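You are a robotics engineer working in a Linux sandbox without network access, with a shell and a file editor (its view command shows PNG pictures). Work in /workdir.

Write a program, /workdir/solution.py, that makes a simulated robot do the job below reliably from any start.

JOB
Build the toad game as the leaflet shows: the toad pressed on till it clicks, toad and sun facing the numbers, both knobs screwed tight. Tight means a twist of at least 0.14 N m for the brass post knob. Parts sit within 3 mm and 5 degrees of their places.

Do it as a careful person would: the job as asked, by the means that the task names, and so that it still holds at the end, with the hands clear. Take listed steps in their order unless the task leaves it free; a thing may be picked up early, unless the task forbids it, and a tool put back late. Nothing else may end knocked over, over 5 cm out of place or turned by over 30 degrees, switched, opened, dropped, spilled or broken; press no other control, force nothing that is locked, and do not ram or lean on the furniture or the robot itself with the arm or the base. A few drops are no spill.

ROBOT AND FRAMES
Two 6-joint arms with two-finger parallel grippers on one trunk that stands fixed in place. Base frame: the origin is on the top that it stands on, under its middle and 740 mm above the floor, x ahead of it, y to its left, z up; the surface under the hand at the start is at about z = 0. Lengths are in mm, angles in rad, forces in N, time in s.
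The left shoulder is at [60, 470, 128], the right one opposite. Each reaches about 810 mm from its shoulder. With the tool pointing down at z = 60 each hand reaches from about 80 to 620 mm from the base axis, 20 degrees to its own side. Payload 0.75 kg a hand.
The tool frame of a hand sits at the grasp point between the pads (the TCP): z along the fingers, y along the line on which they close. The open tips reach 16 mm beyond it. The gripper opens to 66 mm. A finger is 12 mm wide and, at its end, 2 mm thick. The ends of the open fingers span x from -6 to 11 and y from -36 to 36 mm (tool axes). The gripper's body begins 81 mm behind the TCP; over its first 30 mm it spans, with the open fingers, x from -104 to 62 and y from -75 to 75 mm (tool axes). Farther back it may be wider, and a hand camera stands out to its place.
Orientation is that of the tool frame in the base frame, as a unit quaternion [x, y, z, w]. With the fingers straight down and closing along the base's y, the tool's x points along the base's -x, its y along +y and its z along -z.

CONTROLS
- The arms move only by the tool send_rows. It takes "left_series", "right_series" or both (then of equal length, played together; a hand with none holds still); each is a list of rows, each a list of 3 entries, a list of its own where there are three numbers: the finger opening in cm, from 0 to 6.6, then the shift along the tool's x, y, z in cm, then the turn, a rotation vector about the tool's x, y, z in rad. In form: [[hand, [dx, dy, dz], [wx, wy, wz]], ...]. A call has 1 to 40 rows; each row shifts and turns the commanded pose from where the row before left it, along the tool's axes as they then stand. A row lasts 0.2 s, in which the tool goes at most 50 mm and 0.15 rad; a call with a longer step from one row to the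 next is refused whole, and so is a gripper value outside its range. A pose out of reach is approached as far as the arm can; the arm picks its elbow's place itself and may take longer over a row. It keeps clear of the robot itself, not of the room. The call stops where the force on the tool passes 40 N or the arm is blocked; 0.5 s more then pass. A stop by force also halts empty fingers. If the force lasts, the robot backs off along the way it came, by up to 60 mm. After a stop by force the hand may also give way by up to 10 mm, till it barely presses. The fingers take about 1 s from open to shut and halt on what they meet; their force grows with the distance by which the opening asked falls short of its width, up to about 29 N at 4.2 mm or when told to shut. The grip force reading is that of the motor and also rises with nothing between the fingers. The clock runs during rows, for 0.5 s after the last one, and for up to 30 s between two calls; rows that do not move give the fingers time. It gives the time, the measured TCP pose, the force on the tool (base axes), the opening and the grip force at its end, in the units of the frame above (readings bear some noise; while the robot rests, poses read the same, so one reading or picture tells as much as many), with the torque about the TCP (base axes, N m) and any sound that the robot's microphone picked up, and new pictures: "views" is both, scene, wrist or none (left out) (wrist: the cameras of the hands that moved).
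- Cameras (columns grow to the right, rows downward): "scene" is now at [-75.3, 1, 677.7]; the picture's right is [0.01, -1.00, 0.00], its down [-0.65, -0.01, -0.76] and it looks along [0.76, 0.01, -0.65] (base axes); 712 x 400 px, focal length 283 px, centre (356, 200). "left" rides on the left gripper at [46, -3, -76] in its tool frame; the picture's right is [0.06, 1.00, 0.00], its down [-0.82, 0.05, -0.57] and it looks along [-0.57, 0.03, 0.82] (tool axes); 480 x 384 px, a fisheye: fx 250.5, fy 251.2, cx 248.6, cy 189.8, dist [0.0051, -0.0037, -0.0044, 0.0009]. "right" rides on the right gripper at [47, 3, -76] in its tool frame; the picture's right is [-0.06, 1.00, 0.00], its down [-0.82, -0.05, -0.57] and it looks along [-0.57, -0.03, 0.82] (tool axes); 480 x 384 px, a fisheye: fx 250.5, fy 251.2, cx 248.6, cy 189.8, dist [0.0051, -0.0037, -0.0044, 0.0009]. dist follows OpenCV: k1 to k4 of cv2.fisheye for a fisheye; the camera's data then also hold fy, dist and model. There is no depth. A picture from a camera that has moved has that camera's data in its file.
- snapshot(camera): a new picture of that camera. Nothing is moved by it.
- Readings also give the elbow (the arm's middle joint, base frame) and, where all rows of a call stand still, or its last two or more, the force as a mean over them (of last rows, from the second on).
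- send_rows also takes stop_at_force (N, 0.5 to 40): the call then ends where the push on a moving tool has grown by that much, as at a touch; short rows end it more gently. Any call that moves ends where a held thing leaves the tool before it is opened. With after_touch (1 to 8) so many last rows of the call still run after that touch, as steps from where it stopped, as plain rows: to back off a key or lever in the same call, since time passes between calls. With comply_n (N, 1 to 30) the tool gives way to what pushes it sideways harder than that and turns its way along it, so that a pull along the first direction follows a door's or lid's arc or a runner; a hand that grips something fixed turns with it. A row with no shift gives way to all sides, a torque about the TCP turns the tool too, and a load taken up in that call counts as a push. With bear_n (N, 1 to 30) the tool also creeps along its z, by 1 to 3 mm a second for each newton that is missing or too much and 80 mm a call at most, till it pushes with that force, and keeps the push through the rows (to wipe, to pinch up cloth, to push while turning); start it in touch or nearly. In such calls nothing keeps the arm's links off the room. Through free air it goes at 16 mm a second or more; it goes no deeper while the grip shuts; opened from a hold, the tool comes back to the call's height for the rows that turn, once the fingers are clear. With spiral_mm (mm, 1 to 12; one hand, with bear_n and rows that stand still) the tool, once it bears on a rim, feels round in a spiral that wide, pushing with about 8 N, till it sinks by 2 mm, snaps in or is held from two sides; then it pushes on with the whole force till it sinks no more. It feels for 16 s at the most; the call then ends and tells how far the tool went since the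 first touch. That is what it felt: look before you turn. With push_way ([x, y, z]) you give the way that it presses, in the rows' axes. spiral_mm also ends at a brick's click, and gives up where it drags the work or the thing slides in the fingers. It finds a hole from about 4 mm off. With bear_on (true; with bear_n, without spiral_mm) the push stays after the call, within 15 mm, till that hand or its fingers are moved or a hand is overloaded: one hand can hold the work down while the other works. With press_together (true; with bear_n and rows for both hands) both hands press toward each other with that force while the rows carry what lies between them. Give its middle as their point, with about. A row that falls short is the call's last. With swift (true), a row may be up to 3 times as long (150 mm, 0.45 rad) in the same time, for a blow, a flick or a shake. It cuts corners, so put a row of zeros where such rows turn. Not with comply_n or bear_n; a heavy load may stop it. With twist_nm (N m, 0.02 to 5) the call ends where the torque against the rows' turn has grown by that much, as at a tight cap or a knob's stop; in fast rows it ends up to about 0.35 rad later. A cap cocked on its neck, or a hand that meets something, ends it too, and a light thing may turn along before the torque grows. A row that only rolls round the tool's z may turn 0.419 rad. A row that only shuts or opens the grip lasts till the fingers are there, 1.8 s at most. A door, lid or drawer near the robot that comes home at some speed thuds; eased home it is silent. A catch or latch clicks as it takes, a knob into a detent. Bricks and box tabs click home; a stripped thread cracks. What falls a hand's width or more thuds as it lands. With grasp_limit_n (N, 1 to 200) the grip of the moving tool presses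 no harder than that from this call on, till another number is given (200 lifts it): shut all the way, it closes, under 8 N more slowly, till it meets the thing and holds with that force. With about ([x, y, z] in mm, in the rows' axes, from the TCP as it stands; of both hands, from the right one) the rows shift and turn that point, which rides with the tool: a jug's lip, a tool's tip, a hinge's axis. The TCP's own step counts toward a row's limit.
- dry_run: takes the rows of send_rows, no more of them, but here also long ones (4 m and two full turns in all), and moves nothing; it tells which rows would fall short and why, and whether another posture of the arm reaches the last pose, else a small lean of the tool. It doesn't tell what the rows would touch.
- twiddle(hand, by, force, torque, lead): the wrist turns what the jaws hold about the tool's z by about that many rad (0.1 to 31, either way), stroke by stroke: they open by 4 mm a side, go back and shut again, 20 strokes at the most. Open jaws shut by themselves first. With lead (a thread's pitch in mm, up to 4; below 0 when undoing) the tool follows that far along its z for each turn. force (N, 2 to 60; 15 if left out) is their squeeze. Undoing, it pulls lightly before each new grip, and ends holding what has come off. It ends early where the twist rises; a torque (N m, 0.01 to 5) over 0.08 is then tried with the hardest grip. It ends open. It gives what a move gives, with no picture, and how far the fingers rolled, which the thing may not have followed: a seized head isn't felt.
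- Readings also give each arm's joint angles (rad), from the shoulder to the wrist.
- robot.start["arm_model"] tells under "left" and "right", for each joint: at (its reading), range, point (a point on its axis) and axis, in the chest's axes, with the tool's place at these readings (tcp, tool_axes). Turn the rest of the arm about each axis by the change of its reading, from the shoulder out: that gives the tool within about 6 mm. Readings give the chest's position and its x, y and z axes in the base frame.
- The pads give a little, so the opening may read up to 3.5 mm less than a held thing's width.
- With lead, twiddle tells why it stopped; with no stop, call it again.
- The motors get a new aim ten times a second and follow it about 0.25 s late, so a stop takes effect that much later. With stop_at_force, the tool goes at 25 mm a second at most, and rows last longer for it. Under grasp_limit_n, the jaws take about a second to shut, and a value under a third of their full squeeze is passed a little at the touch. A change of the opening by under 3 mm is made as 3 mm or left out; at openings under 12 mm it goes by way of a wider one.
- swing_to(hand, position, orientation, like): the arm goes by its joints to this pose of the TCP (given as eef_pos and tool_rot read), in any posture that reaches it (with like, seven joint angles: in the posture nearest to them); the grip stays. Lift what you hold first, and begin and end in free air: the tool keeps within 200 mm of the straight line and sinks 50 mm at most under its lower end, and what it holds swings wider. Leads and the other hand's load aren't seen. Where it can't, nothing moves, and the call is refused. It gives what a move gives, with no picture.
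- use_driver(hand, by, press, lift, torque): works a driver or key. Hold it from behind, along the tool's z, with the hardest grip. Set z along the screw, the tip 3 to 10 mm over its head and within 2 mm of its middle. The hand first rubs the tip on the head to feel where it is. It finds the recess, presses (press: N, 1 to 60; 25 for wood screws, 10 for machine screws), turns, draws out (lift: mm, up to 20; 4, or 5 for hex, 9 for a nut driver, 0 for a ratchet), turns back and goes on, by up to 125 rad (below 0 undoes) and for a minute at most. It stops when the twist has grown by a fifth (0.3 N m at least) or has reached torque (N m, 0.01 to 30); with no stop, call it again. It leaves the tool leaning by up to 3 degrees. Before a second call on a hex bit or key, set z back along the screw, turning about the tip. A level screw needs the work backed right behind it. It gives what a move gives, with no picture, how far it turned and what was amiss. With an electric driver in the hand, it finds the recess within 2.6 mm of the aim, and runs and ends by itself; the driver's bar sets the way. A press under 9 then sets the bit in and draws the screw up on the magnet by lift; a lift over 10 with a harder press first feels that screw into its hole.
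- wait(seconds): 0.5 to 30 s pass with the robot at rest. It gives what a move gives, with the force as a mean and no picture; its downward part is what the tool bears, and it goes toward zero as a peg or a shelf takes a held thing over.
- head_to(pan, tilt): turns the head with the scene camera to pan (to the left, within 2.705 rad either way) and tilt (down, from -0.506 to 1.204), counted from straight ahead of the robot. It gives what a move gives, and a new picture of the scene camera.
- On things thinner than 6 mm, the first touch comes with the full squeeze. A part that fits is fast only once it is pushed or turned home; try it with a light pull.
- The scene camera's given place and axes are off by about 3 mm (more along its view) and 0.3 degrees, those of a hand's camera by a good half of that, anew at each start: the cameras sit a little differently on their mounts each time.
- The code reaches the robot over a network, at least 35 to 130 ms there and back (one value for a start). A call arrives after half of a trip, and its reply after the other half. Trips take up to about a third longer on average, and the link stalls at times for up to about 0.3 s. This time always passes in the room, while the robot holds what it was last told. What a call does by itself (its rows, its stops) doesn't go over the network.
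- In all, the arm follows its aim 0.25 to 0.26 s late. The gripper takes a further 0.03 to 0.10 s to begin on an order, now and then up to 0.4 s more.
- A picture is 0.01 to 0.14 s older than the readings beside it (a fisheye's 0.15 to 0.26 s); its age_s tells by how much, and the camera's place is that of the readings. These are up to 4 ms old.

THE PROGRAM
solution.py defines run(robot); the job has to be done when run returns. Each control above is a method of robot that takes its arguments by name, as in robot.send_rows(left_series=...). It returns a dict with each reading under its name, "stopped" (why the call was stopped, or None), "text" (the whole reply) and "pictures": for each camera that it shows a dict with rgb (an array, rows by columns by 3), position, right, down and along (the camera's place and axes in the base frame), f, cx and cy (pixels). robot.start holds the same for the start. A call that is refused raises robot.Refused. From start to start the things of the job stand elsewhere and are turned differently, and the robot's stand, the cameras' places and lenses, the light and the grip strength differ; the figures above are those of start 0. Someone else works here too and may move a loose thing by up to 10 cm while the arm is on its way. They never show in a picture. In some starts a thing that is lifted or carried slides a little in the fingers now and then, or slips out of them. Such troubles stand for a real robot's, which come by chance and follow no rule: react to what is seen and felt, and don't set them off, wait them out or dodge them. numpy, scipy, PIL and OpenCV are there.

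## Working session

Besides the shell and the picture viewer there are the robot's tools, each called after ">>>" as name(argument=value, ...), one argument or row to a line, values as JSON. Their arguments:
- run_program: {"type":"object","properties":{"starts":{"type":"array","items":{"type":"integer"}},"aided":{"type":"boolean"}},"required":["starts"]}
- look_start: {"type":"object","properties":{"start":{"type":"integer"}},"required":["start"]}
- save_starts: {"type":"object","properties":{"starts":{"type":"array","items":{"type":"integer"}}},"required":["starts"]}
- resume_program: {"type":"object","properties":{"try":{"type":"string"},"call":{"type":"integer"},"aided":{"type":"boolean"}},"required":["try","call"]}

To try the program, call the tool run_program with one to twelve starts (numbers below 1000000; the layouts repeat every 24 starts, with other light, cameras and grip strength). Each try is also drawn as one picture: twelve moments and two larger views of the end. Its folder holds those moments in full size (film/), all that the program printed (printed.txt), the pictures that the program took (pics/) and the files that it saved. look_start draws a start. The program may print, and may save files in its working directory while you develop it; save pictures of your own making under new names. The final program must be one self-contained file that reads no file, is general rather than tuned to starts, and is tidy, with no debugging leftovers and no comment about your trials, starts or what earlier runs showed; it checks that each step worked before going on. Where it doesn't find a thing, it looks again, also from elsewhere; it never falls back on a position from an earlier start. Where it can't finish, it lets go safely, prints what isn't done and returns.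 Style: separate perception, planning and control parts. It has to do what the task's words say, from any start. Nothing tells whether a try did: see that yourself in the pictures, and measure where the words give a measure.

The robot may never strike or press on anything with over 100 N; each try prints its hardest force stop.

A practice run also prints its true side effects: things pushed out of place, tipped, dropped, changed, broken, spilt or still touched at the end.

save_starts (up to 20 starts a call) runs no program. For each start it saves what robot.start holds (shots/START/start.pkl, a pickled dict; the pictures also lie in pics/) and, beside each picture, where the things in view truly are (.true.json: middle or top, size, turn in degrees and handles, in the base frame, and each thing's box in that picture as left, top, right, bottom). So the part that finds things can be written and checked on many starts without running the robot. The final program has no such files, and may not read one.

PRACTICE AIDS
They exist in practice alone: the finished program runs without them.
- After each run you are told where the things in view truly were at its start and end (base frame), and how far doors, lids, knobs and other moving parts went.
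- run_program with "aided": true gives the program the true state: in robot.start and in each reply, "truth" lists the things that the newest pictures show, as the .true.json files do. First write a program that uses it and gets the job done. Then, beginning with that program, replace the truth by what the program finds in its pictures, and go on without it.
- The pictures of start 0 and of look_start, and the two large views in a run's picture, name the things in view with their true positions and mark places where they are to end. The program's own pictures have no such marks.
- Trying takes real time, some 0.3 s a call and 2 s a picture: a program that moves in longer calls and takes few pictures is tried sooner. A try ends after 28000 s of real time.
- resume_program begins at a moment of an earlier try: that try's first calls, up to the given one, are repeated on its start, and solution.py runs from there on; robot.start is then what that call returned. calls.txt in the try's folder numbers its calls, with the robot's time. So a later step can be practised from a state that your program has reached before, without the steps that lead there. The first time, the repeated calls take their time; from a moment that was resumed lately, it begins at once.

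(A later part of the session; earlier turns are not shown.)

View /workdir/view/a.png

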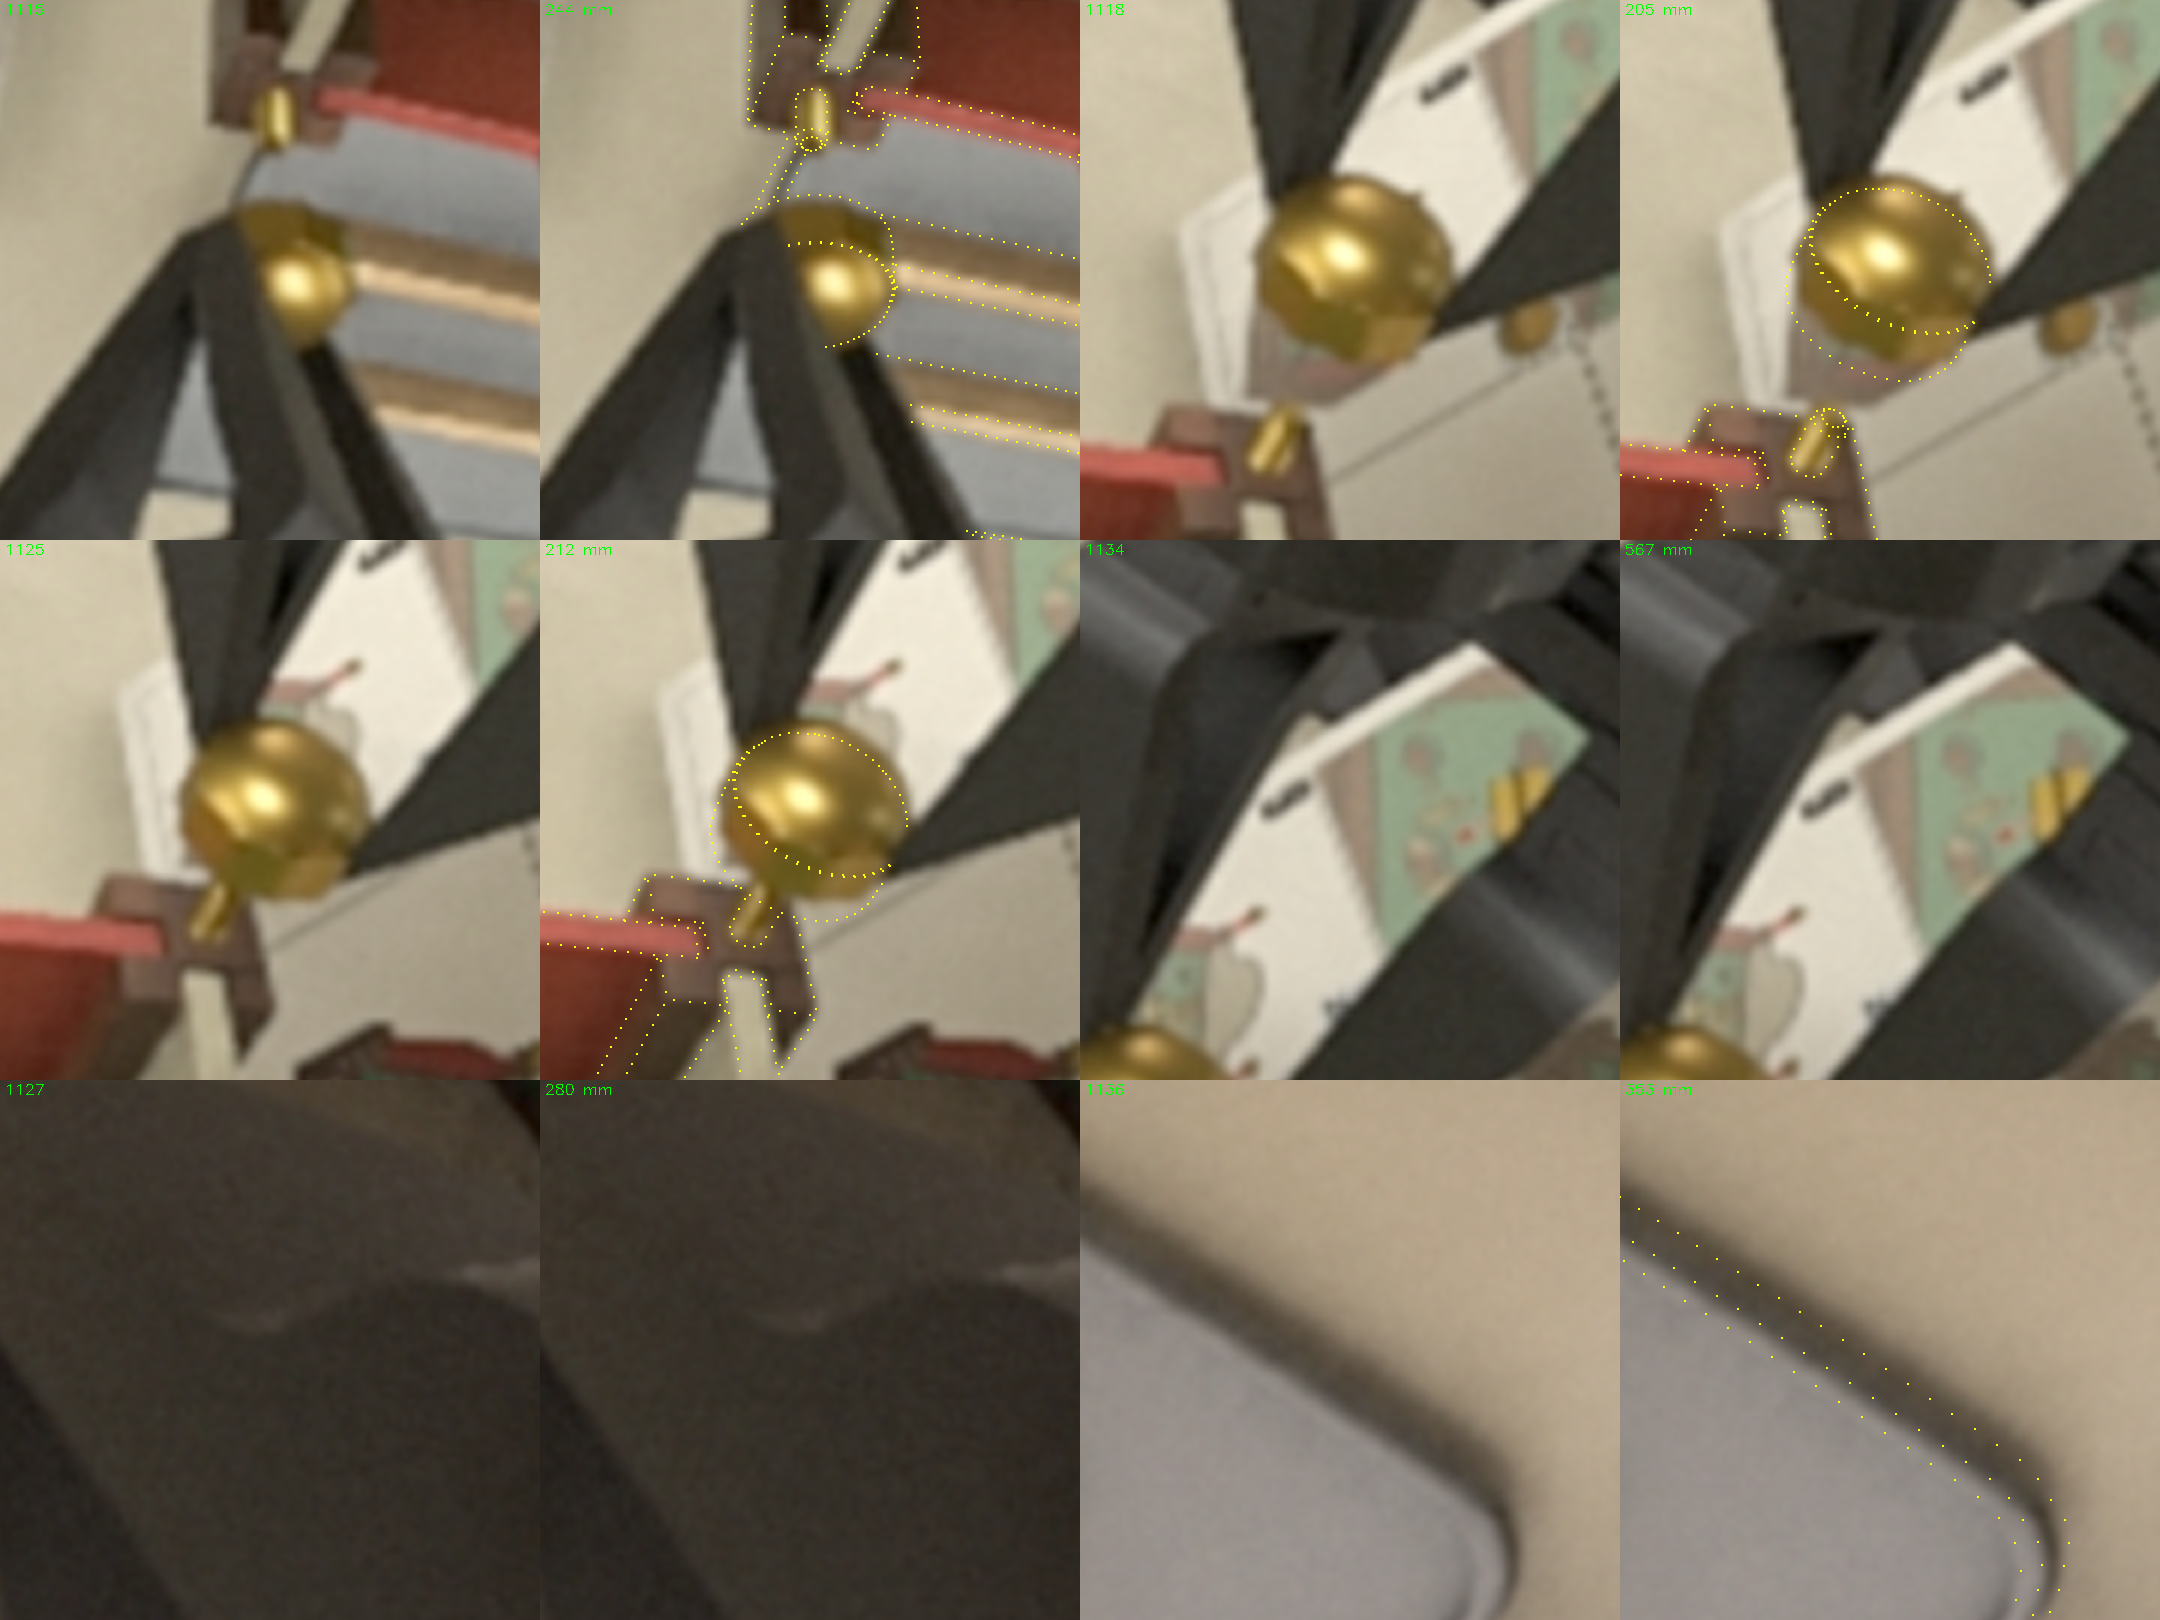

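```bash
cd /workdir; grep -l "spiral" tools/*.py runs/*/solution.py | head -20; cat src/c_vision.py
```

```text
tools/x_wig.py
runs/041_start100/solution.py
# =============================================================================
# PERCEPTION: pictures, and models fitted to their edges and colours
# =============================================================================
# Ranges of log(red / green), log(blue / green) and log(green), each taken relative to the table top.
COLOURS = {
    "wood": ((0.11, 0.62), (-0.6, 0.15), (-4.0, -0.25)), "pale": ((0.06, 0.5), (-0.6, -0.04), (-2.0, 0.4)),
    "red": ((0.5, 2.5), (-0.6, 0.35), (-4.0, 0.0)), "green": ((-1.2, -0.25), (-0.5, 0.15), (-3.0, 0.3)),
    "brass": ((-0.1, 0.45), (-3.0, -0.33), (-2.5, 0.5)), "yellow": ((-0.1, 0.3), (-3.0, -0.38), (-1.6, 0.5)),
    "cream": ((-0.06, 0.12), (-0.25, 0.06), (-1.1, 0.5)), "grey": ((-0.2, 0.0), (0.07, 0.32), (-1.2, 0.2)),
    "chrome": ((-0.25, 0.13), (-0.17, 0.4), (-2.2, 1.5)),
}


class Picture:
    """One picture with its lens; points are given in the camera's frame (right, down, along)."""

    def __init__(self, data):
        self.rgb = np.asarray(data["rgb"])
        self.height, self.width = self.rgb.shape[:2]
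        self.focal = np.array([data["f"], data.get("fy", data["f"])], float)
        self.middle = np.array([data["cx"], data["cy"]], float) - 0.5
        self.lens = np.asarray(data["dist"], float) if data.get("model") == "fisheye" else None
        axes = Rotation.from_matrix(np.c_[data["right"], data["down"], data["along"]]).as_matrix()
        self.reported = pose(axes, data["position"])
        tone = np.sqrt(self.rgb.astype(np.float32) / 255 + 0.02)
        self.tone = cv2.GaussianBlur(tone, (0, 0), 0.6)
        self.white = np.array([190.0, 172.0, 140.0])
        self._maps = {}

    def colour_map(self, colour):
        """How well each pixel fits a colour, from 0 to 1."""
        if colour not in self._maps:
            red, green, blue = np.log((cv2.GaussianBlur(self.rgb.astype(np.float32), (0, 0), 0.7) + 2) / self.white).T
            fits = [np.clip(0.5 + np.minimum(value - low, high - value) / fade, 0, 1)
                    for value, (low, high), fade in zip((red - green, blue - green, green), COLOURS[colour], (0.08, 0.1, 0.3))]
            fits += [self.standing_out().T] if colour == "chrome" else []
            self._maps[colour] = np.ascontiguousarray(np.prod(fits, axis=0).T, np.float32)
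        return self._maps[colour]

    def standing_out(self):
        """How far each pixel differs from the ground round it, from 0 to 1."""
        tone = np.minimum(250 * self.tone, 255).astype(np.uint8)
        differences = [250 * self.tone - 0.5 - cv2.medianBlur(tone, size) for size in (31, 71)]
        contrast = np.max([np.abs(d).mean(2) + 2 * np.abs(d[..., 0] - d[..., 2]) for d in differences], axis=0)
        return cv2.GaussianBlur(np.clip((contrast - 8) / 14, 0, 1), (0, 0), 0.8)

    def edge_maps(self, blur):
        """For eight directions, by how much each pixel is more of an edge than its surroundings."""
        if blur not in self._maps:
            smooth = cv2.GaussianBlur(self.tone, (0, 0), 0.6)
            gx, gy = (cv2.Sobel(smooth, cv2.CV_32F, dx, 1 - dx, scale=1 / 8) for dx in (1, 0))
            xx, xy, yy = (gx * gx).mean(2), (gx * gy).mean(2), (gy * gy).mean(2)
            angle, strength = 0.5 * np.arctan2(2 * xy, xx - yy), (xx + yy) / (xx + yy + 0.015 ** 2)
            layers = [(strength * np.cos(angle - k * math.pi / 8) ** 8).astype(np.float32) for k in range(8)]
            self._maps[blur] = np.array([cv2.GaussianBlur(a, (0, 0), blur) - cv2.GaussianBlur(a, (0, 0), 3 * blur + 2) for a in layers]) * blur
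        return self._maps[blur]

    def _bend(self, angle):
        k, square = self.lens, angle * angle
        return angle * (1 + square * (k[0] + square * (k[1] + square * (k[2] + square * k[3]))))

    def project(self, points):
        if self.lens is None:
            return points[..., :2] / np.maximum(points[..., 2:], 1.0) * self.focal + self.middle
        side = np.maximum(np.hypot(points[..., 0], points[..., 1]), 1e-9)
        bent = self._bend(np.minimum(np.arctan2(side, points[..., 2]), 1.7))
        return points[..., :2] * (bent / side)[..., None] * self.focal + self.middle

    def rays(self, pixels):
        plane = (np.asarray(pixels, float) - self.middle) / self.focal
        if self.lens is None:
            return unit(np.concatenate([plane, np.ones_like(plane[..., :1])], axis=-1))
        bent = np.maximum(np.linalg.norm(plane, axis=-1, keepdims=True), 1e-9)
        angle = bent.copy()
        for _ in range(4):
            angle += bent - self._bend(angle)
        return np.concatenate([plane / bent * np.sin(angle), np.cos(angle)], axis=-1)

    def slopes(self, points):
        """How the pixels change with the points: n x 2 x 3."""
        here = self.project(points)
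        return np.stack([(self.project(points + 0.01 * axis) - here) / 0.01 for axis in np.eye(3)], axis=-1)

    def grid(self, step):
        """Every so many pixels, as rows by columns by 2."""
        return np.stack(np.meshgrid(np.arange(0, self.width, step), np.arange(0, self.height, step)), axis=-1) + (step - 1) / 2

    def contains(self, pixels, margin=3):
        inside = np.all((pixels >= margin) & (pixels <= np.array([self.width, self.height]) - 1 - margin), axis=-1)
        if self.lens is None:
            return inside
        return inside & (np.linalg.norm(pixels - self.middle, axis=-1) < 262 - margin)


def lookup(image, pixels):
    """The image at the pixels (... x 2), interpolated."""
    grid = pixels.reshape(-1, 2).astype(np.float32)
    count = len(grid)
    grid = np.resize(grid, (count // 512 + 1, 512, 2)) if count else np.zeros((1, 512, 2), np.float32)
    values = cv2.remap(image, grid, None, cv2.INTER_LINEAR, borderMode=cv2.BORDER_REPLICATE)
    return values.reshape(-1, *image.shape[2:])[:count].reshape(pixels.shape[:-1] + image.shape[2:])


class Link:
    """A pose that a fit may change; it is drawn back to its home."""
    pinned = False

    def __init__(self, T):
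        self.set(T)
        self.covariance = np.zeros((6, 6))

    def set(self, T):
        self.T, self.home, self.pinned = T.copy(), T.copy(), False

    def accept(self, looseness):
        """Moves the home, unless it is pinned, to where a fit has put the link, along the axes on which it is loose."""
        loose = np.r_[np.broadcast_to(looseness[0], 3) > 0.4, np.broadcast_to(looseness[1], 3) > 0.4]
        self.home = self.home @ step_pose(step_between(self.home, self.T) * loose * (not self.pinned))


def chain_pose(chain):
    return functools.reduce(np.matmul, [link.T for link in chain], np.eye(4))


class Item:
    """A shape at the end of a chain of links."""

    def __init__(self, shape, chain):
        self.shape, self.chain = shape, list(chain)

    @property
    def T(self):
        return chain_pose(self.chain)


class View:
    """A picture, the links to its camera, the items that may show in it, where it is blind, and its loose links."""

    def __init__(self, picture, chain, items=(), blind=None, free=()):
        self.picture, self.chain, self.items, self.free = picture, list(chain), list(items), dict(free)
        self.blind = np.zeros((picture.height, picture.width), np.uint8) if blind is None else blind

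    @property
    def T(self):
        return chain_pose(self.chain)

    def pixels(self, points):
        return self.picture.project(apply(inv(self.T), points))

    def first_hits(self, rays, items):
        """For rays from the camera (base axes), how many of their lengths away the nearest of some items lies."""
        eye, nearest = self.T[:3, 3], np.full(len(rays), np.inf)
        for item in items:
            back = inv(item.T)
            nearest = np.minimum(nearest, item.shape.hit(apply(back, eye), rays @ back[:3, :3].T))
        return nearest

    def in_sight(self, points):
        """Which points of the base frame the picture shows."""
        local = apply(inv(self.T), points)
        pixels = self.picture.project(local)
        shown = self.picture.contains(pixels) & (local[:, 2] > 5) & (lookup(self.blind, pixels) == 0)
        rays = points[shown] - self.T[:3, 3]
        shown[shown] = self.first_hits(rays, self.items) > 1 - 0.6 / np.linalg.norm(rays, axis=1)
        return shown

    def shows_well(self, points):
        """Which points of the ground a small thing would be seen on, whole and from near enough."""
        near = np.linalg.norm(points - self.T[:3, 3], axis=1) < 1.5 * self.picture.focal[0]
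        return near & self.in_sight(points + 4 * EZ) & self.in_sight(points + 30 * EZ)

    def share_shown(self, item):
        """The share of an item that neither lies out of the picture nor behind something else."""
        bare = View(self.picture, self.chain, self.others(item), self.blind)
        return bare.in_sight(apply(item.T, item.shape.centre + 0.85 * (item.shape.point[::5] - item.shape.centre))).mean()

    def depth_map(self, items, step=3):
        """How far each pixel sees among some items; 0 where the picture is blind."""
        grid = self.picture.grid(step)
        depth = self.first_hits(self.picture.rays(grid.reshape(-1, 2)) @ self.T[:3, :3].T, items).reshape(grid.shape[:2])
        depth = np.where(self.picture.contains(grid), depth, 0).repeat(step, 0).repeat(step, 1)
        return np.where(self.blind, 0, depth[:self.picture.height, :self.picture.width])

    def others(self, item):
        return [other for other in self.items if other.chain[-1] is not item.chain[-1]]

    def room_for(self, item):
        """How far each pixel sees without an item; 0 where it shows another thing of the same shape."""
        others = self.others(item)
        twins = self.depth_map([other for other in others if other.shape is item.shape])
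        return np.where(ndimage.minimum_filter(np.where(twins > 0, twins, np.inf), 5) < np.inf, 0, self.depth_map(others))

    def unexplained(self, item):
        """1 for each pixel, but 0 near the edges of things other than an item."""
        mask = np.ones(self.blind.shape, np.uint8)
        for other in self.others(item):
            index, shape = self.edges(other)[0], other.shape
            points = shape.point[index] + np.linspace(-0.4, 0.4, 5)[:, None, None] * shape.direction[index] * shape.length[index, None]
            pixels = self.pixels(apply(other.T, points.reshape(-1, 3)))
            column, row = np.round(pixels[self.picture.contains(pixels)]).astype(int).T
            mask[row, column] = 0
        return cv2.erode(mask, np.ones((3, 3), np.uint8))

    def edges(self, item):
        """The item's visible edge points: their index and the number of pixels that each stands for."""
        shape = item.shape
        to_camera = inv(self.T) @ item.T
        sight = unit(inv(to_camera)[:3, 3] - shape.point)
        a, b = np.sum(sight * shape.normal_a, axis=1), np.sum(sight * shape.normal_b, axis=1)
        index = np.flatnonzero(np.where(shape.soft, a * b < 0, (a > 0) | (b > 0)))
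        index = index[self.in_sight(apply(item.T, shape.point[index] + 0.1 * (shape.normal_a[index] + shape.normal_b[index])))]
        ends = [self.picture.project(apply(to_camera, shape.point[index] + k * shape.direction[index])) for k in (0, 1)]
        return index, np.linalg.norm(ends[1] - ends[0], axis=1) * shape.length[index]

    def colour_share(self, item):
        """How well the item's visible skin has its colours, and how many pixels it covers."""
        shape, T = item.shape, item.T
        stride = len(shape.skin) // 600 + 1
        skin, normal, colours = shape.skin[::stride], shape.skin_normal[::stride], shape.skin_colour[::stride]
        sight = apply(inv(T), self.T[:3, 3]) - skin
        facing = np.sum(unit(sight) * normal, axis=1)
        shown = (facing > 0.15) & np.isin(colours, list(COLOURS))
        shown[shown] = self.in_sight(apply(T, skin[shown] + 0.3 * normal[shown]))
        area = stride * facing * (2 * shape.spacing * self.picture.focal[0]) ** 2 / np.sum(sight ** 2, axis=1)
        pixels = self.pixels(apply(T, skin))
        good = sum(area[mine] @ lookup(self.picture.colour_map(colour), pixels[mine])
                   for colour in set(colours[shown]) for mine in [shown & (colours == colour)])
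        return good / max(area[shown].sum(), 1e-9), area[shown].sum()

    def bore_shows(self, knob):
        """1 if a knob's bore is turned to the camera and shows dark, -1 if it fails to show, and 0 if it is hidden."""
        if unit(apply(inv(knob.T), self.T[:3, 3]))[2] > -0.45 or not self.in_sight(apply(knob.T, [-EZ]))[0]:
            return 0
        middles = np.array(list(itertools.product(span(-3, 3, 1.5), repeat=2)))
        rings = np.pad(middles[:, None, None] + [ring(1.5, 8), ring(6.5, 8)], ((0, 0), (0, 0), (0, 0), (0, 1)))
        light = lookup(self.picture.tone, self.pixels(apply(knob.T, rings)))[..., 0]
        return 1 if np.min(np.median(light[:, 0], axis=1) / np.percentile(light[:, 1], 25, axis=1)) < 0.72 else -1


class EdgeMatch:
    """The edges of a picture that lie near the edge points of one item."""
    CANDIDATES = 4

    def __init__(self, view, item):
        self.view, self.item = view, item
        self.index, self.extent = view.edges(item)
        self.points = item.shape.point[self.index]

    def seek(self, reach):
        view = self.view
        to_camera = inv(view.T) @ self.item.T
        self.origin = view.picture.project(apply(to_camera, self.points))
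        tangent = unit(view.picture.project(apply(to_camera, self.points + self.item.shape.direction[self.index])) - self.origin)
        self.normal = np.c_[-tangent[:, 1], tangent[:, 0]]
        offsets = np.arange(-reach - 1.5, reach + 1.6, 0.5)
        line = self.origin[:, None] + offsets[:, None] * self.normal[:, None]
        profile = sum(lookup(view.picture.tone, line + k * tangent[:, None]) for k in (-1.5, 0, 1.5)) / 3
        slope = np.sqrt(np.mean((profile[:, 2:] - profile[:, :-2]) ** 2, axis=2))
        before, here, after = slope[:, :-2], slope[:, 1:-1], slope[:, 2:]
        strength = np.where((here > before) & (here >= after), here, 0)
        place = offsets[2:-2] + 0.25 * (before - after) / np.minimum(before - 2 * here + after, -1e-9)
        best = np.argsort(-strength, axis=1)[:, :self.CANDIDATES]
        strength = np.take_along_axis(strength, best, 1)
        self.offset = np.where(strength > 0, np.take_along_axis(place, best, 1), 0)
        self.trust = strength ** 2 / (strength ** 2 + 0.012 ** 2) * np.sqrt(np.minimum(strength / 0.05, 1))

    def residuals(self, spread):
        """For each point: the way to the edge in pixels, how much it counts, and the point in the camera's frame."""
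        local = apply(inv(self.view.T) @ self.item.T, self.points)
        misses = self.offset - np.sum((self.view.picture.project(local) - self.origin) * self.normal, axis=1)[:, None]
        shares = self.trust * np.exp(-0.5 * (misses / spread) ** 2)
        total = shares.sum(1)
        return (shares * misses).sum(1) / (total + 1e-9), total / (total + 0.15), local

    def borne_out(self):
        """The length in pixels of the item's edges that the picture bears out."""
        return float(self.residuals(0.7)[1] @ self.extent) / 0.87


def link_slopes(chain, sign, world, pull, columns, jacobian):
    """Adds how the residuals change with each free link of a chain."""
    T = np.eye(4)
    for link in chain:
        T = T @ link.T
        if link in columns:
            rows = np.c_[pull @ T[:3, :3], np.cross(world - T[:3, 3], pull) @ T[:3, :3]]
            jacobian[:, columns[link]:columns[link] + 6] += sign * rows


COARSE_FIT, FINE_FIT = (4.0, 2.8, 1.8, 1.1, 0.7), (2.0, 1.1, 0.7)


def fit(sightings, free, spreads=FINE_FIT):
    """Moves the free links so that the items' edges meet those in the pictures.

    Sightings pair a view with an item; `free` tells for each link how far it may stray from its home,
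    in mm and in degrees about its own axes. The spreads are the pixel tolerances of the rounds.
    """
    columns = {link: 6 * k for k, link in enumerate(free)}
    stiffness = np.concatenate([np.r_[np.broadcast_to(mm, 3), np.broadcast_to(deg, 3) * DEG] for mm, deg in free.values()]) ** -2.0
    for k, spread in enumerate(spreads):
        if k == 0 or spread == 1.1:
            matches = [EdgeMatch(view, item) for view, item in sightings]
        for match in matches:
            match.seek(math.ceil(2.5 * spread))
        for _ in range(3):
            hessian = np.diag(stiffness)
            push = stiffness * np.concatenate([step_between(link.T, link.home) for link in free])
            for match in matches:
                if not len(match.points):
                    continue
                miss, share, local = match.residuals(spread)
                camera = match.view.T
                pull = np.einsum("ni,nij->nj", match.normal, match.view.picture.slopes(local)) @ camera[:3, :3].T
                jacobian = np.zeros((len(miss), len(push)))
                link_slopes(match.item.chain, 1, apply(camera, local), pull, columns, jacobian)
                link_slopes(match.view.chain, -1, apply(camera, local), pull, columns, jacobian)
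                weighted = jacobian.T * (share * match.extent / (10 * spread ** 2))
                hessian += weighted @ jacobian
                push += weighted @ miss
            covariance = np.linalg.inv(hessian)
            step = covariance @ push
            for link, column in columns.items():
                link.T = link.T @ step_pose(step[column:column + 6])
                link.covariance = covariance[column:column + 6, column:column + 6]
    return matches


def support(matches):
    """The share of the visible edges that the pictures bear out; little that is visible counts for little."""
    return sum(match.borne_out() for match in matches) / (sum(match.extent.sum() for match in matches) + 12)


def pose_scores(picture, depth, fresh, shape, poses, count, blur):
    """For poses of a shape in the camera's frame: the sums of its edge and colour fits, and of their weights."""
    def seen(points):
        local = apply(poses, points).astype(np.float32)
        pixels = picture.project(local)
        column = np.clip(pixels[..., 0] + 0.5, 0, picture.width - 1).astype(int)
        row = np.clip(pixels[..., 1] + 0.5, 0, picture.height - 1).astype(int)
        return local, pixels, row, column, (local[..., 2] > 5) & (np.linalg.norm(local, axis=-1) < depth[row, column] + 5)

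    def facing(points, normals):
        return eyes @ normals.T - np.sum(points * normals, axis=1)

    eyes, random, sums = inv(poses)[:, :3, 3], np.random.default_rng(0), np.zeros((4, len(poses)))
    odds = shape.length * np.where(shape.soft, 0.5, 1)
    k = random.choice(len(odds), count * (4 if shape.soft.mean() > 0.5 else 1), p=odds / odds.sum())
    local, pixels, row, column, shown = seen(shape.point[k])
    a, b = facing(shape.point[k], shape.normal_a[k]), facing(shape.point[k], shape.normal_b[k])
    weight = shown * np.where(shape.soft[k], 2.0 * (a * b < 0), (a > 0) | (b > 0))
    along = picture.project(local + shape.direction[k] @ np.swapaxes(poses[:, :3, :3], 1, 2)) - pixels
    layer = np.round(np.arctan2(along[..., 1], along[..., 0]) * 8 / math.pi + 4).astype(int) % 8
    sums[0], sums[1] = np.sum(weight * fresh[row, column] * picture.edge_maps(blur)[layer, row, column], axis=1), weight.sum(1)
    for colour in set(shape.skin_colour) & set(COLOURS):
        mine = np.flatnonzero(shape.skin_colour == colour)
        k = random.choice(mine, math.ceil(count * len(mine) / len(shape.skin)))
        _, _, row, column, shown = seen(shape.skin[k])
        weight = shown * np.maximum(facing(shape.skin[k], shape.skin_normal[k]), 0) / np.linalg.norm(eyes, axis=1)[:, None]
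        sums[2] += np.sum(weight * picture.colour_map(colour)[row, column], axis=1)
        sums[3] += weight.sum(1)
    return sums


def ranks_within(groups):
    """For each entry, how many earlier ones belong to the same group."""
    order, ranks = np.argsort(groups, kind="stable"), np.zeros(len(groups), int)
    ranks[order] = np.arange(len(groups)) - np.searchsorted(groups[order], groups[order])
    return ranks


def best_poses(views, item, poses, keep, blur=1.6, cell=1e4):
    """Those of many poses of an item that suit the views best: no two of them alike, and few from one cell of the table."""
    def spread(poses, order, each):
        cells = np.floor(apply(poses, [shape.centre])[order, 0, :2] / cell + 0.5) @ (1000, 1)
        return order[np.argsort(ranks_within(cells) // each, kind="stable")]

    shape = item.shape
    masks = [(view.room_for(item), view.unexplained(item) if shape.radius < 50 else view.blind == 0) for view in views]
    for count, survivors in ((24, len(poses) // 12 + 300), (90, 300), (400, 300)):
        sums = np.hstack([sum(pose_scores(view.picture, *mask, shape, inv(view.T) @ poses[k:k + 1500], count, blur)
                              for view, mask in zip(views, masks)) for k in range(0, len(poses), 1500)])
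        scores = sums[0] / (sums[1] + 0.15 * count) + 0.8 * sums[2] / (sums[3] + 0.04 * count)
        poses = poses[spread(poses, np.argsort(-scores), survivors // 20)[:survivors]]
    chosen, corners = [], np.array(list(itertools.product(*zip(shape.low, shape.high))))
    while len(poses) and len(chosen) < 6 * keep:
        chosen.append(poses[0])
        apart = np.min([np.linalg.norm(apply(poses, corners) - apply(poses[0] @ S, corners), axis=-1).max(1) for S in shape.symmetries], axis=0)
        poses = poses[apart > 5 + 0.08 * shape.radius]
    return [chosen[k] for k in spread(np.array(chosen), np.arange(len(chosen)), 2)[:keep]]
```

```bash
cd /workdir; cat tools/hook.py; cat tools/x_full.py; cat tools/build.py; ls tools
```

```text
# ---- development hooks
import builtins,pickle,time,sys,io,os,glob,json,traceback
np.set_printoptions(suppress=True,precision=2,linewidth=200)
G=globals(); DEV=dict(robot=None,calls=0,t=0.0,t0=time.time(),n=0,truth={},log=None)
def log(*a):
    if DEV['log'] is None: DEV['log']=open('log.txt','a') if DEV['robot'] is not None else sys.stdout
    builtins.print('[%d %.0f %.0f]'%(DEV['calls'],DEV['t'],time.time()-DEV['t0']),*a,file=DEV['log'],flush=True)
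class Pk(pickle.Pickler):
    def persistent_id(s,o):
        if isinstance(o,type) and G.get(o.__name__) is o and o.__module__==Scene.__module__: return ('g',o.__name__)
        if isinstance(o,Shape):
            for k,v in SHAPES.items():
                if v is o: return ('s',k)
            if o is TRUNK_SHAPE: return ('g','TRUNK_SHAPE')
            if o is UPPER_ARM_SHAPE: return ('g','UPPER_ARM_SHAPE')
            if o is FOREARM_SHAPE: return ('g','FOREARM_SHAPE')
            if len(o.solids)==9: return ('h',int(round(2*np.abs(o.solids[0].corners[:,1]).min())))
        if isinstance(o,Proxy): return ('r',)
class Upk(pickle.Unpickler):
    def persistent_load(s,p):
        return G[p[1]] if p[0]=='g' else SHAPES[p[1]] if p[0]=='s' else hand_shape(p[1]) if p[0]=='h' else DEV['robot']
def _pic_get(s): d=dict(s.__dict__); d['_maps']={}; d.pop('tone'); return d
def _pic_set(s,d): s.__dict__.update(d); s.tone=cv2.GaussianBlur(np.sqrt(s.rgb.astype(np.float32)/255+0.02),(0,0),0.6)
Picture.__getstate__=_pic_get; Picture.__setstate__=_pic_set
def _view_get(s): d=dict(s.__dict__); d['blind']=(np.packbits(s.blind>0),s.blind.shape); return d
def _view_set(s,d): s.__dict__.update(d); s.blind=np.unpackbits(d['blind'][0])[:np.prod(d['blind'][1])].reshape(d['blind'][1])
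View.__getstate__=_view_get; View.__setstate__=_view_set
def _arm_get(s): d=dict(s.__dict__); d['_blinds']={}; return d
Arm.__getstate__=_arm_get
def dump(name,o):
    with open(name+'.pkl','wb') as f: Pk(f).dump(o)
def load(name):
    with open(name if name.endswith('.pkl') else name+'.pkl','rb') as f: return Upk(f).load()
KN={'toad game cabinet':'cabinet','cream sun board':'sun board','red side board':'side board','pale divider':'divider','green deck':'deck','yellow paddle wheel':'wheel','chrome bridge':'bridge','brass toad':'toad','brass post knob':'knob','toad game leaflet':'leaflet'}
class Proxy:
    def __init__(s,r): s._r=r; s.start=r.start; s.Refused=r.Refused; DEV['robot']=s; s.last=r.start
    def __getattr__(s,name):
        f=getattr(s._r,name)
        def call(**k):
            DEV['calls']+=1
            try: r=f(**k)
            except s.Refused as e: log('REFUSED',name,str(e)[:200]); raise
            s.last=r
            if name=='swing_to' and r['t']-DEV['t']>1.6: log('slow swing %.1f'%(r['t']-DEV['t']))
            if 't' in r: DEV['t']=r['t']
            if r.get('truth'): DEV['truth']=r['truth']
            if r.get('stopped') or name in('twiddle',) or any(w in r.get('text','').lower() for w in('heard',)): log('REPLY',name,r.get('stopped'),'|',[l for l in r['text'].split('\n') if not l.startswith(('left_','right_','chest','head','t:'))])
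            return r
        return call
def draw(view,s=2,gamma=0.75,roi=None,items=None,col=(0,255,255),blind=False):
    im=(255*(view.picture.rgb[:,:,::-1]/255.)**gamma).astype(np.uint8)
    if blind: im[view.blind>0,2]+=40
    im=cv2.resize(im,None,fx=s,fy=s,interpolation=cv2.INTER_CUBIC)
    for it in items if items is not None else [i for i in view.items if isinstance(i,Thing)]:
        idx,_=view.edges(it); u=np.round((view.pixels(apply(it.T,it.shape.point[idx]))+0.5)*s-0.5).astype(int)
        u=u[(u[:,0]>=0)&(u[:,1]>=0)&(u[:,0]<im.shape[1]-1)&(u[:,1]<im.shape[0]-1)]
        for dx in range(1+(s>3)):
            for dy in range(1+(s>3)): im[u[:,1]+dy,u[:,0]+dx]=col
    if roi is not None:
        x,y,w,h=[int(v) for v in roi]; o=np.zeros((h*s,w*s,3),np.uint8); x=max(x,0);y=max(y,0); c=im[y*s:(y+h)*s,x*s:(x+w)*s]; o[:c.shape[0],:c.shape[1]]=c; im=o
    return im
def montage(ims,cols,f='/workdir/view/a.png',labels=None):
    h=max(i.shape[0] for i in ims); w=max(i.shape[1] for i in ims); rows=(len(ims)+cols-1)//cols
    M=np.zeros((rows*h,cols*w,3),np.uint8)
    for k,i in enumerate(ims):
        M[k//cols*h:k//cols*h+i.shape[0],k%cols*w:k%cols*w+i.shape[1]]=i
        if labels: cv2.putText(M,str(labels[k]),(k%cols*w+4,k//cols*h+14),cv2.FONT_HERSHEY_SIMPLEX,0.5,(0,255,0),1)
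    cv2.imwrite(f,M)
def P(T): return '(%.1f %.1f %.1f | %.1f %.1f %.1f)'%(*T[:3,3],*Rotation.from_matrix(T[:3,:3]).as_euler('xyz',degrees=True))
def S(step): return '(%.2f %.2f %.2f | %.2f %.2f %.2f)'%(*step[:3],*(step[3:]/DEG))
def wrap_method(cls,name,after=None,before=None):
    f=cls.__dict__[name]; static=isinstance(f,staticmethod); f=f.__func__ if static else f
    def g(*a,**k):
        if before: before(*a,**k)
        r=f(*a,**k)
        if after: after(r,*a,**k)
        return r
    setattr(cls,name,staticmethod(g) if static else g)
def true_of(thing):
    c=[t for t in DEV['truth'].get('things',[]) if KN.get(t['name'],'tray') in thing.kind] if isinstance(DEV['truth'],dict) else [t for t in DEV['truth'] if KN.get(t['name'],'tray') in thing.kind]
    return min(c,key=lambda t:norm(np.subtract(t['centre'],thing.middle))) if c else None
def resume(robot,path):
    robot=Proxy(robot); J=load('/workdir/runs/'+path); DEV['calls']=int(path.split('/c')[-1]); DEV['t']=robot.start['t']
    if not isinstance(J,Job):
        J.station.__dict__.setdefault('sounds',''); J=Job(J.station,J.planner); J.parts=J.scene.all(*[s.kind for s in STEPS]); J.site=J.scene.one('cabinet').T
    DEV['J']=J
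    for t in J.scene.things+J.parts: t.__dict__.setdefault('failed_grasps',[])
    J.planner.__dict__.setdefault('random',np.random.default_rng(0))
    for a in J.station.arms:
        if 'bias' not in a.__dict__: a.__dict__.pop('lags',0); a.bias=np.zeros(6)
        a.__dict__.setdefault('tare',np.eye(4)); a.note(robot.start)
    return J
def fresh(robot):
    st=Station(Proxy(robot),Scene()); DEV['J']=Job(st,Planner(st.scene,st.arms)); return DEV['J']
def truth():
    t=DEV['truth']; return t.get('things',[]) if isinstance(t,dict) else t
def TR(*kinds):
    for th in DEV['J'].scene.all(*kinds):
        t=true_of(th)
        if t: log('  true',th.kind,t['centre'],t['yaw'],t['tilt'],t['foot_top_z'],'believed',P(th.T),np.round(th.middle))
def mark(J): dump('c%d'%DEV['calls'],J); log('CHECKPOINT')
PICS=[]
def shot(v,label='',thing=None,size=None):
    im=draw(v,2,items=[i for i in v.items if isinstance(i,Thing) and i.kind!='leaflet']); cv2.putText(im,'%d %s'%(DEV['calls'],label),(4,16),0,0.55,(0,255,0),1); cv2.imwrite('v%03d.png'%DEV['calls'],im)
DEPTH={'divider':48,'deck':48,'toad':12,'wheel':10,'bridge':9,'sun board':40,'side board':40,'knob':12.5}

def MS(spot,th):
    d=spot.misses(th); return 'x %.1f..%.1f y %.1f..%.1f z %.1f..%.1f'%tuple(np.c_[d.min(0),d.max(0)].ravel())
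def G2(g): return 'pad%s lean%.0f w%.0f'%(np.round(apply(g.pose,PAD)).astype(int),math.degrees(math.acos(np.clip(-g.pose[2,2],-1,1))),g.width)
CUR={}
def verbose():
    G['print']=lambda *a:(log('PRINT',*a),sys.stdout.write('[%d] '%DEV['calls']+' '.join(map(str,a))+'\n'))
    wrap_method(Router,'route',lambda r,s,*a:log('ROUTE',s.thing.kind,r.hold.arm.side,r.way,'%.1f'%r.cost,G2(r.hold.grasp),P(r.target),r.taker and G2(r.taker.grasp)))
    wrap_method(Fitter,'insert',before=lambda s,th,spot,lips:CUR.update(spot=spot),after=lambda r,s,th,spot,lips:log('INSERTED',th.kind,MS(spot,th)))
    wrap_method(Fitter,'watch',before=lambda s,th,*a:CUR.update(pre=MS(CUR['spot'],th)),after=lambda r,s,th,*a:log('watch',CUR['pre'],'|',MS(CUR['spot'],th),np.round(s.scene.evidence(r[-2:],th),2)))
    wrap_method(Fitter,'observe',lambda r,s,th,spot,*a,**k:log('observed',len(r),MS(spot,th),S(step_between(shift(*PAD),th.carrier.link.T)),spot.base and np.round(s.scene.evidence(r,spot.base),2)))
    wrap_method(Fitter,'lower',lambda r,s,th,T,*a,**k:log('lowered',S(step_between(T,th.carrier.arm.T)),th.carrier.arm.force))
    wrap_method(Fitter,'check_sight',lambda r,s,th,views:(log('sight',th.kind,r,np.round(s.scene.evidence(views,th),2),P(th.T),MS(CUR['spot'],th) if CUR.get('seat') else ''),r or TR(th.kind)))
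    wrap_method(Fitter,'check_seat',before=lambda *a:CUR.update(seat=1),after=lambda r,s,th,spot:(CUR.update(seat=0),TR(th.kind,'cabinet')))
    wrap_method(Scene,'find_in_hand',before=lambda s,th,v:CUR.update(ih=th.in_hand),after=lambda r,s,th,v:log('in hand',S(step_between(CUR['ih'],th.in_hand))))
    wrap_method(Scene,'search',lambda r,s,th,views,*a:log('search',th.kind,r,P(th.T),np.round(s.evidence(views,th),2)))
    wrap_method(Scene,'find_near',lambda r,s,th,view:log('find_near',th.kind,r,P(th.T),np.round(s.evidence([view],th),2)))
    wrap_method(Planner,'next_pull',lambda r,s,goal:log('pull',len(r[0]),P(r[0][-1]),'goal',P(goal),'crowd %.0f'%s.crowding(r[0]).max(),[P(g) for g in r[1]]))
    wrap_method(Hauler,'haul',lambda r,s,track:(log('hauled',P(s.scene.one('cabinet').T),[a.opening for a in s.arms]),TR('cabinet')))
    wrap_method(Planner,'free_spot',lambda r,s,arm:log('free spot',P(r.T)))
    wrap_method(Scout,'check_table',lambda r,s:log('table',[(t.kind,np.round(s.scene.evidence([VIEWS[-1][1]],t)[0],2).item()) for t in s.scene.all(*FURNITURE,'leaflet')]))
    wrap_method(Fastener,'stroke',lambda r,s,arm,k,spot,gently:(log('stroke',r,'%.1f'%spot.misses(k)[0,2],gently),TR('knob')))
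    wrap_method(Fastener,'tighten',lambda r,s,arm,k:log('tighten',r,'%.2f'%arm.twist))
    wrap_method(Station,'settle',lambda r,s,arm,T,*a,**k:r>1.5*k.get('tolerance',.5) and log('settle miss',arm.side,'%.1f'%r,np.round(arm.T[:3,3]-T[:3,3],1),arm.force,'q',np.round(arm.posture,2),'dq',np.round(1e3*(arm.posture-arm.posture_for(T))),'bias',np.round(1e3*arm.bias)))
    wrap_method(Job,'survey',lambda r,s:TR(*SHAPES))
    wrap_method(Job,'persist',before=lambda s,action,*a:(log('=====',action.__name__,a and a[0].kind),action.__name__!='survey' and mark(s)))
    wrap_method(Station,'set_fingers',lambda r,s,arms,o:log('fingers',o,[a.opening for a in arms]) if o==0 else 0)
    def keep(r,s,*a): VIEWS.append((DEV['calls'],r)); flush(3)
    wrap_method(Station,'look',keep)
VIEWS=[]
def flush(n=0):
    while len(VIEWS)>n:
        c,v=VIEWS.pop(0); dump('v%03d'%c,v); cv2.imwrite('v%03d.png'%c,LAST.pop(id(v)) if id(v) in LAST else v.picture.rgb[:,:,::-1])
LAST={}
def _rf(r,s,views,*a,**k):
    for c,v in VIEWS:
        if any(v is w for w in views):
            im=draw(v,2,items=[i for i in v.items if isinstance(i,Thing) and i.kind!='leaflet']); cv2.putText(im,str(c),(4,16),0,0.55,(0,255,0),1); LAST[id(v)]=im
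wrap_method(Scene,'refine',_rf)
def guarded(f):
    def run(robot):
        try: f(robot)
        except Exception: log(traceback.format_exc()[-900:]); print('CRASH'); mark(DEV['J'])
        finally: flush()
    return run
def finish(J,skip=False):
    try:
        if not skip: J.build()
        else:
            for step in STEPS:
                if J.open_places[step.kind] and (step.kind!='toad' or not any(k.middle[1]>100 for k in J.scene.all('knob'))): J.take_step(step)
                while J.open_places[step.kind]: J.persist(J.build_in,step)
    except Trouble as e: print('Stopped',e)
    J.persist(J.clear_hands); print('open',{k:len(v) for k,v in J.open_places.items() if v},'calls',DEV['calls'],'t %.0f'%DEV['t'],'real %.0f'%(time.time()-DEV['t0']))
def pin_all(sc):
    for st in STEPS[:7]:
        for t in sc.all(st.kind):
            if t.carrier is not None and getattr(t.carrier,'kind','')==st.base:
                b=sc.one(st.base); t.pin(Spot(b,b.T@min(st.places,key=lambda p:norm(p[:3,3]-t.link.T[:3,3]))))
verbose(); Job.ATTEMPTS=6
@guarded
def run(robot): finish(fresh(robot))
import sys,glob
src='\n\n'.join(open(f).read().strip('\n')+'\n' for f in sorted(glob.glob('/workdir/src/*.py')))
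if len(sys.argv)>1:
    src+='\n\n'+open('/workdir/tools/hook.py').read()+'\n\n'+open('/workdir/tools/%s.py'%sys.argv[1]).read()
open('/workdir/solution.py','w').write(src); compile(src,'solution.py','exec'); print(src.count('\n'),'lines')
__pycache__
all.sh
build.py
crop.py
dev.py
ed.py
hook.py
kin.py
lg.sh
m1.py
m2.py
m3.py
m4.py
m5.py
m6.py
m7.py
m8.py
mc.py
mm.py
mont.py
mv.py
old_geometry.py
old_vision.py
plot.py
rp.py
sim.py
t1.py
t10.py
t11.py
t12.py
t13.py
t14.py
t15.py
t16.py
t17.py
t18.py
t19.py
t2.py
t20.py
t21.py
t22.py
t23.py
t24.py
t25.py
t26.py
t27.py
t28.py
t3.py
t30.py
t4.py
t5.py
t6.py
t7.py
t8.py
t9.py
tab.py
x_drag.py
x_err.py
x_fit.py
x_fric.py
x_full.py
x_haul.py
x_k2.py
x_k3.py
x_knob.py
x_lag.py
x_model.py
x_near.py
x_r.py
x_survey.py
x_wig.py
```

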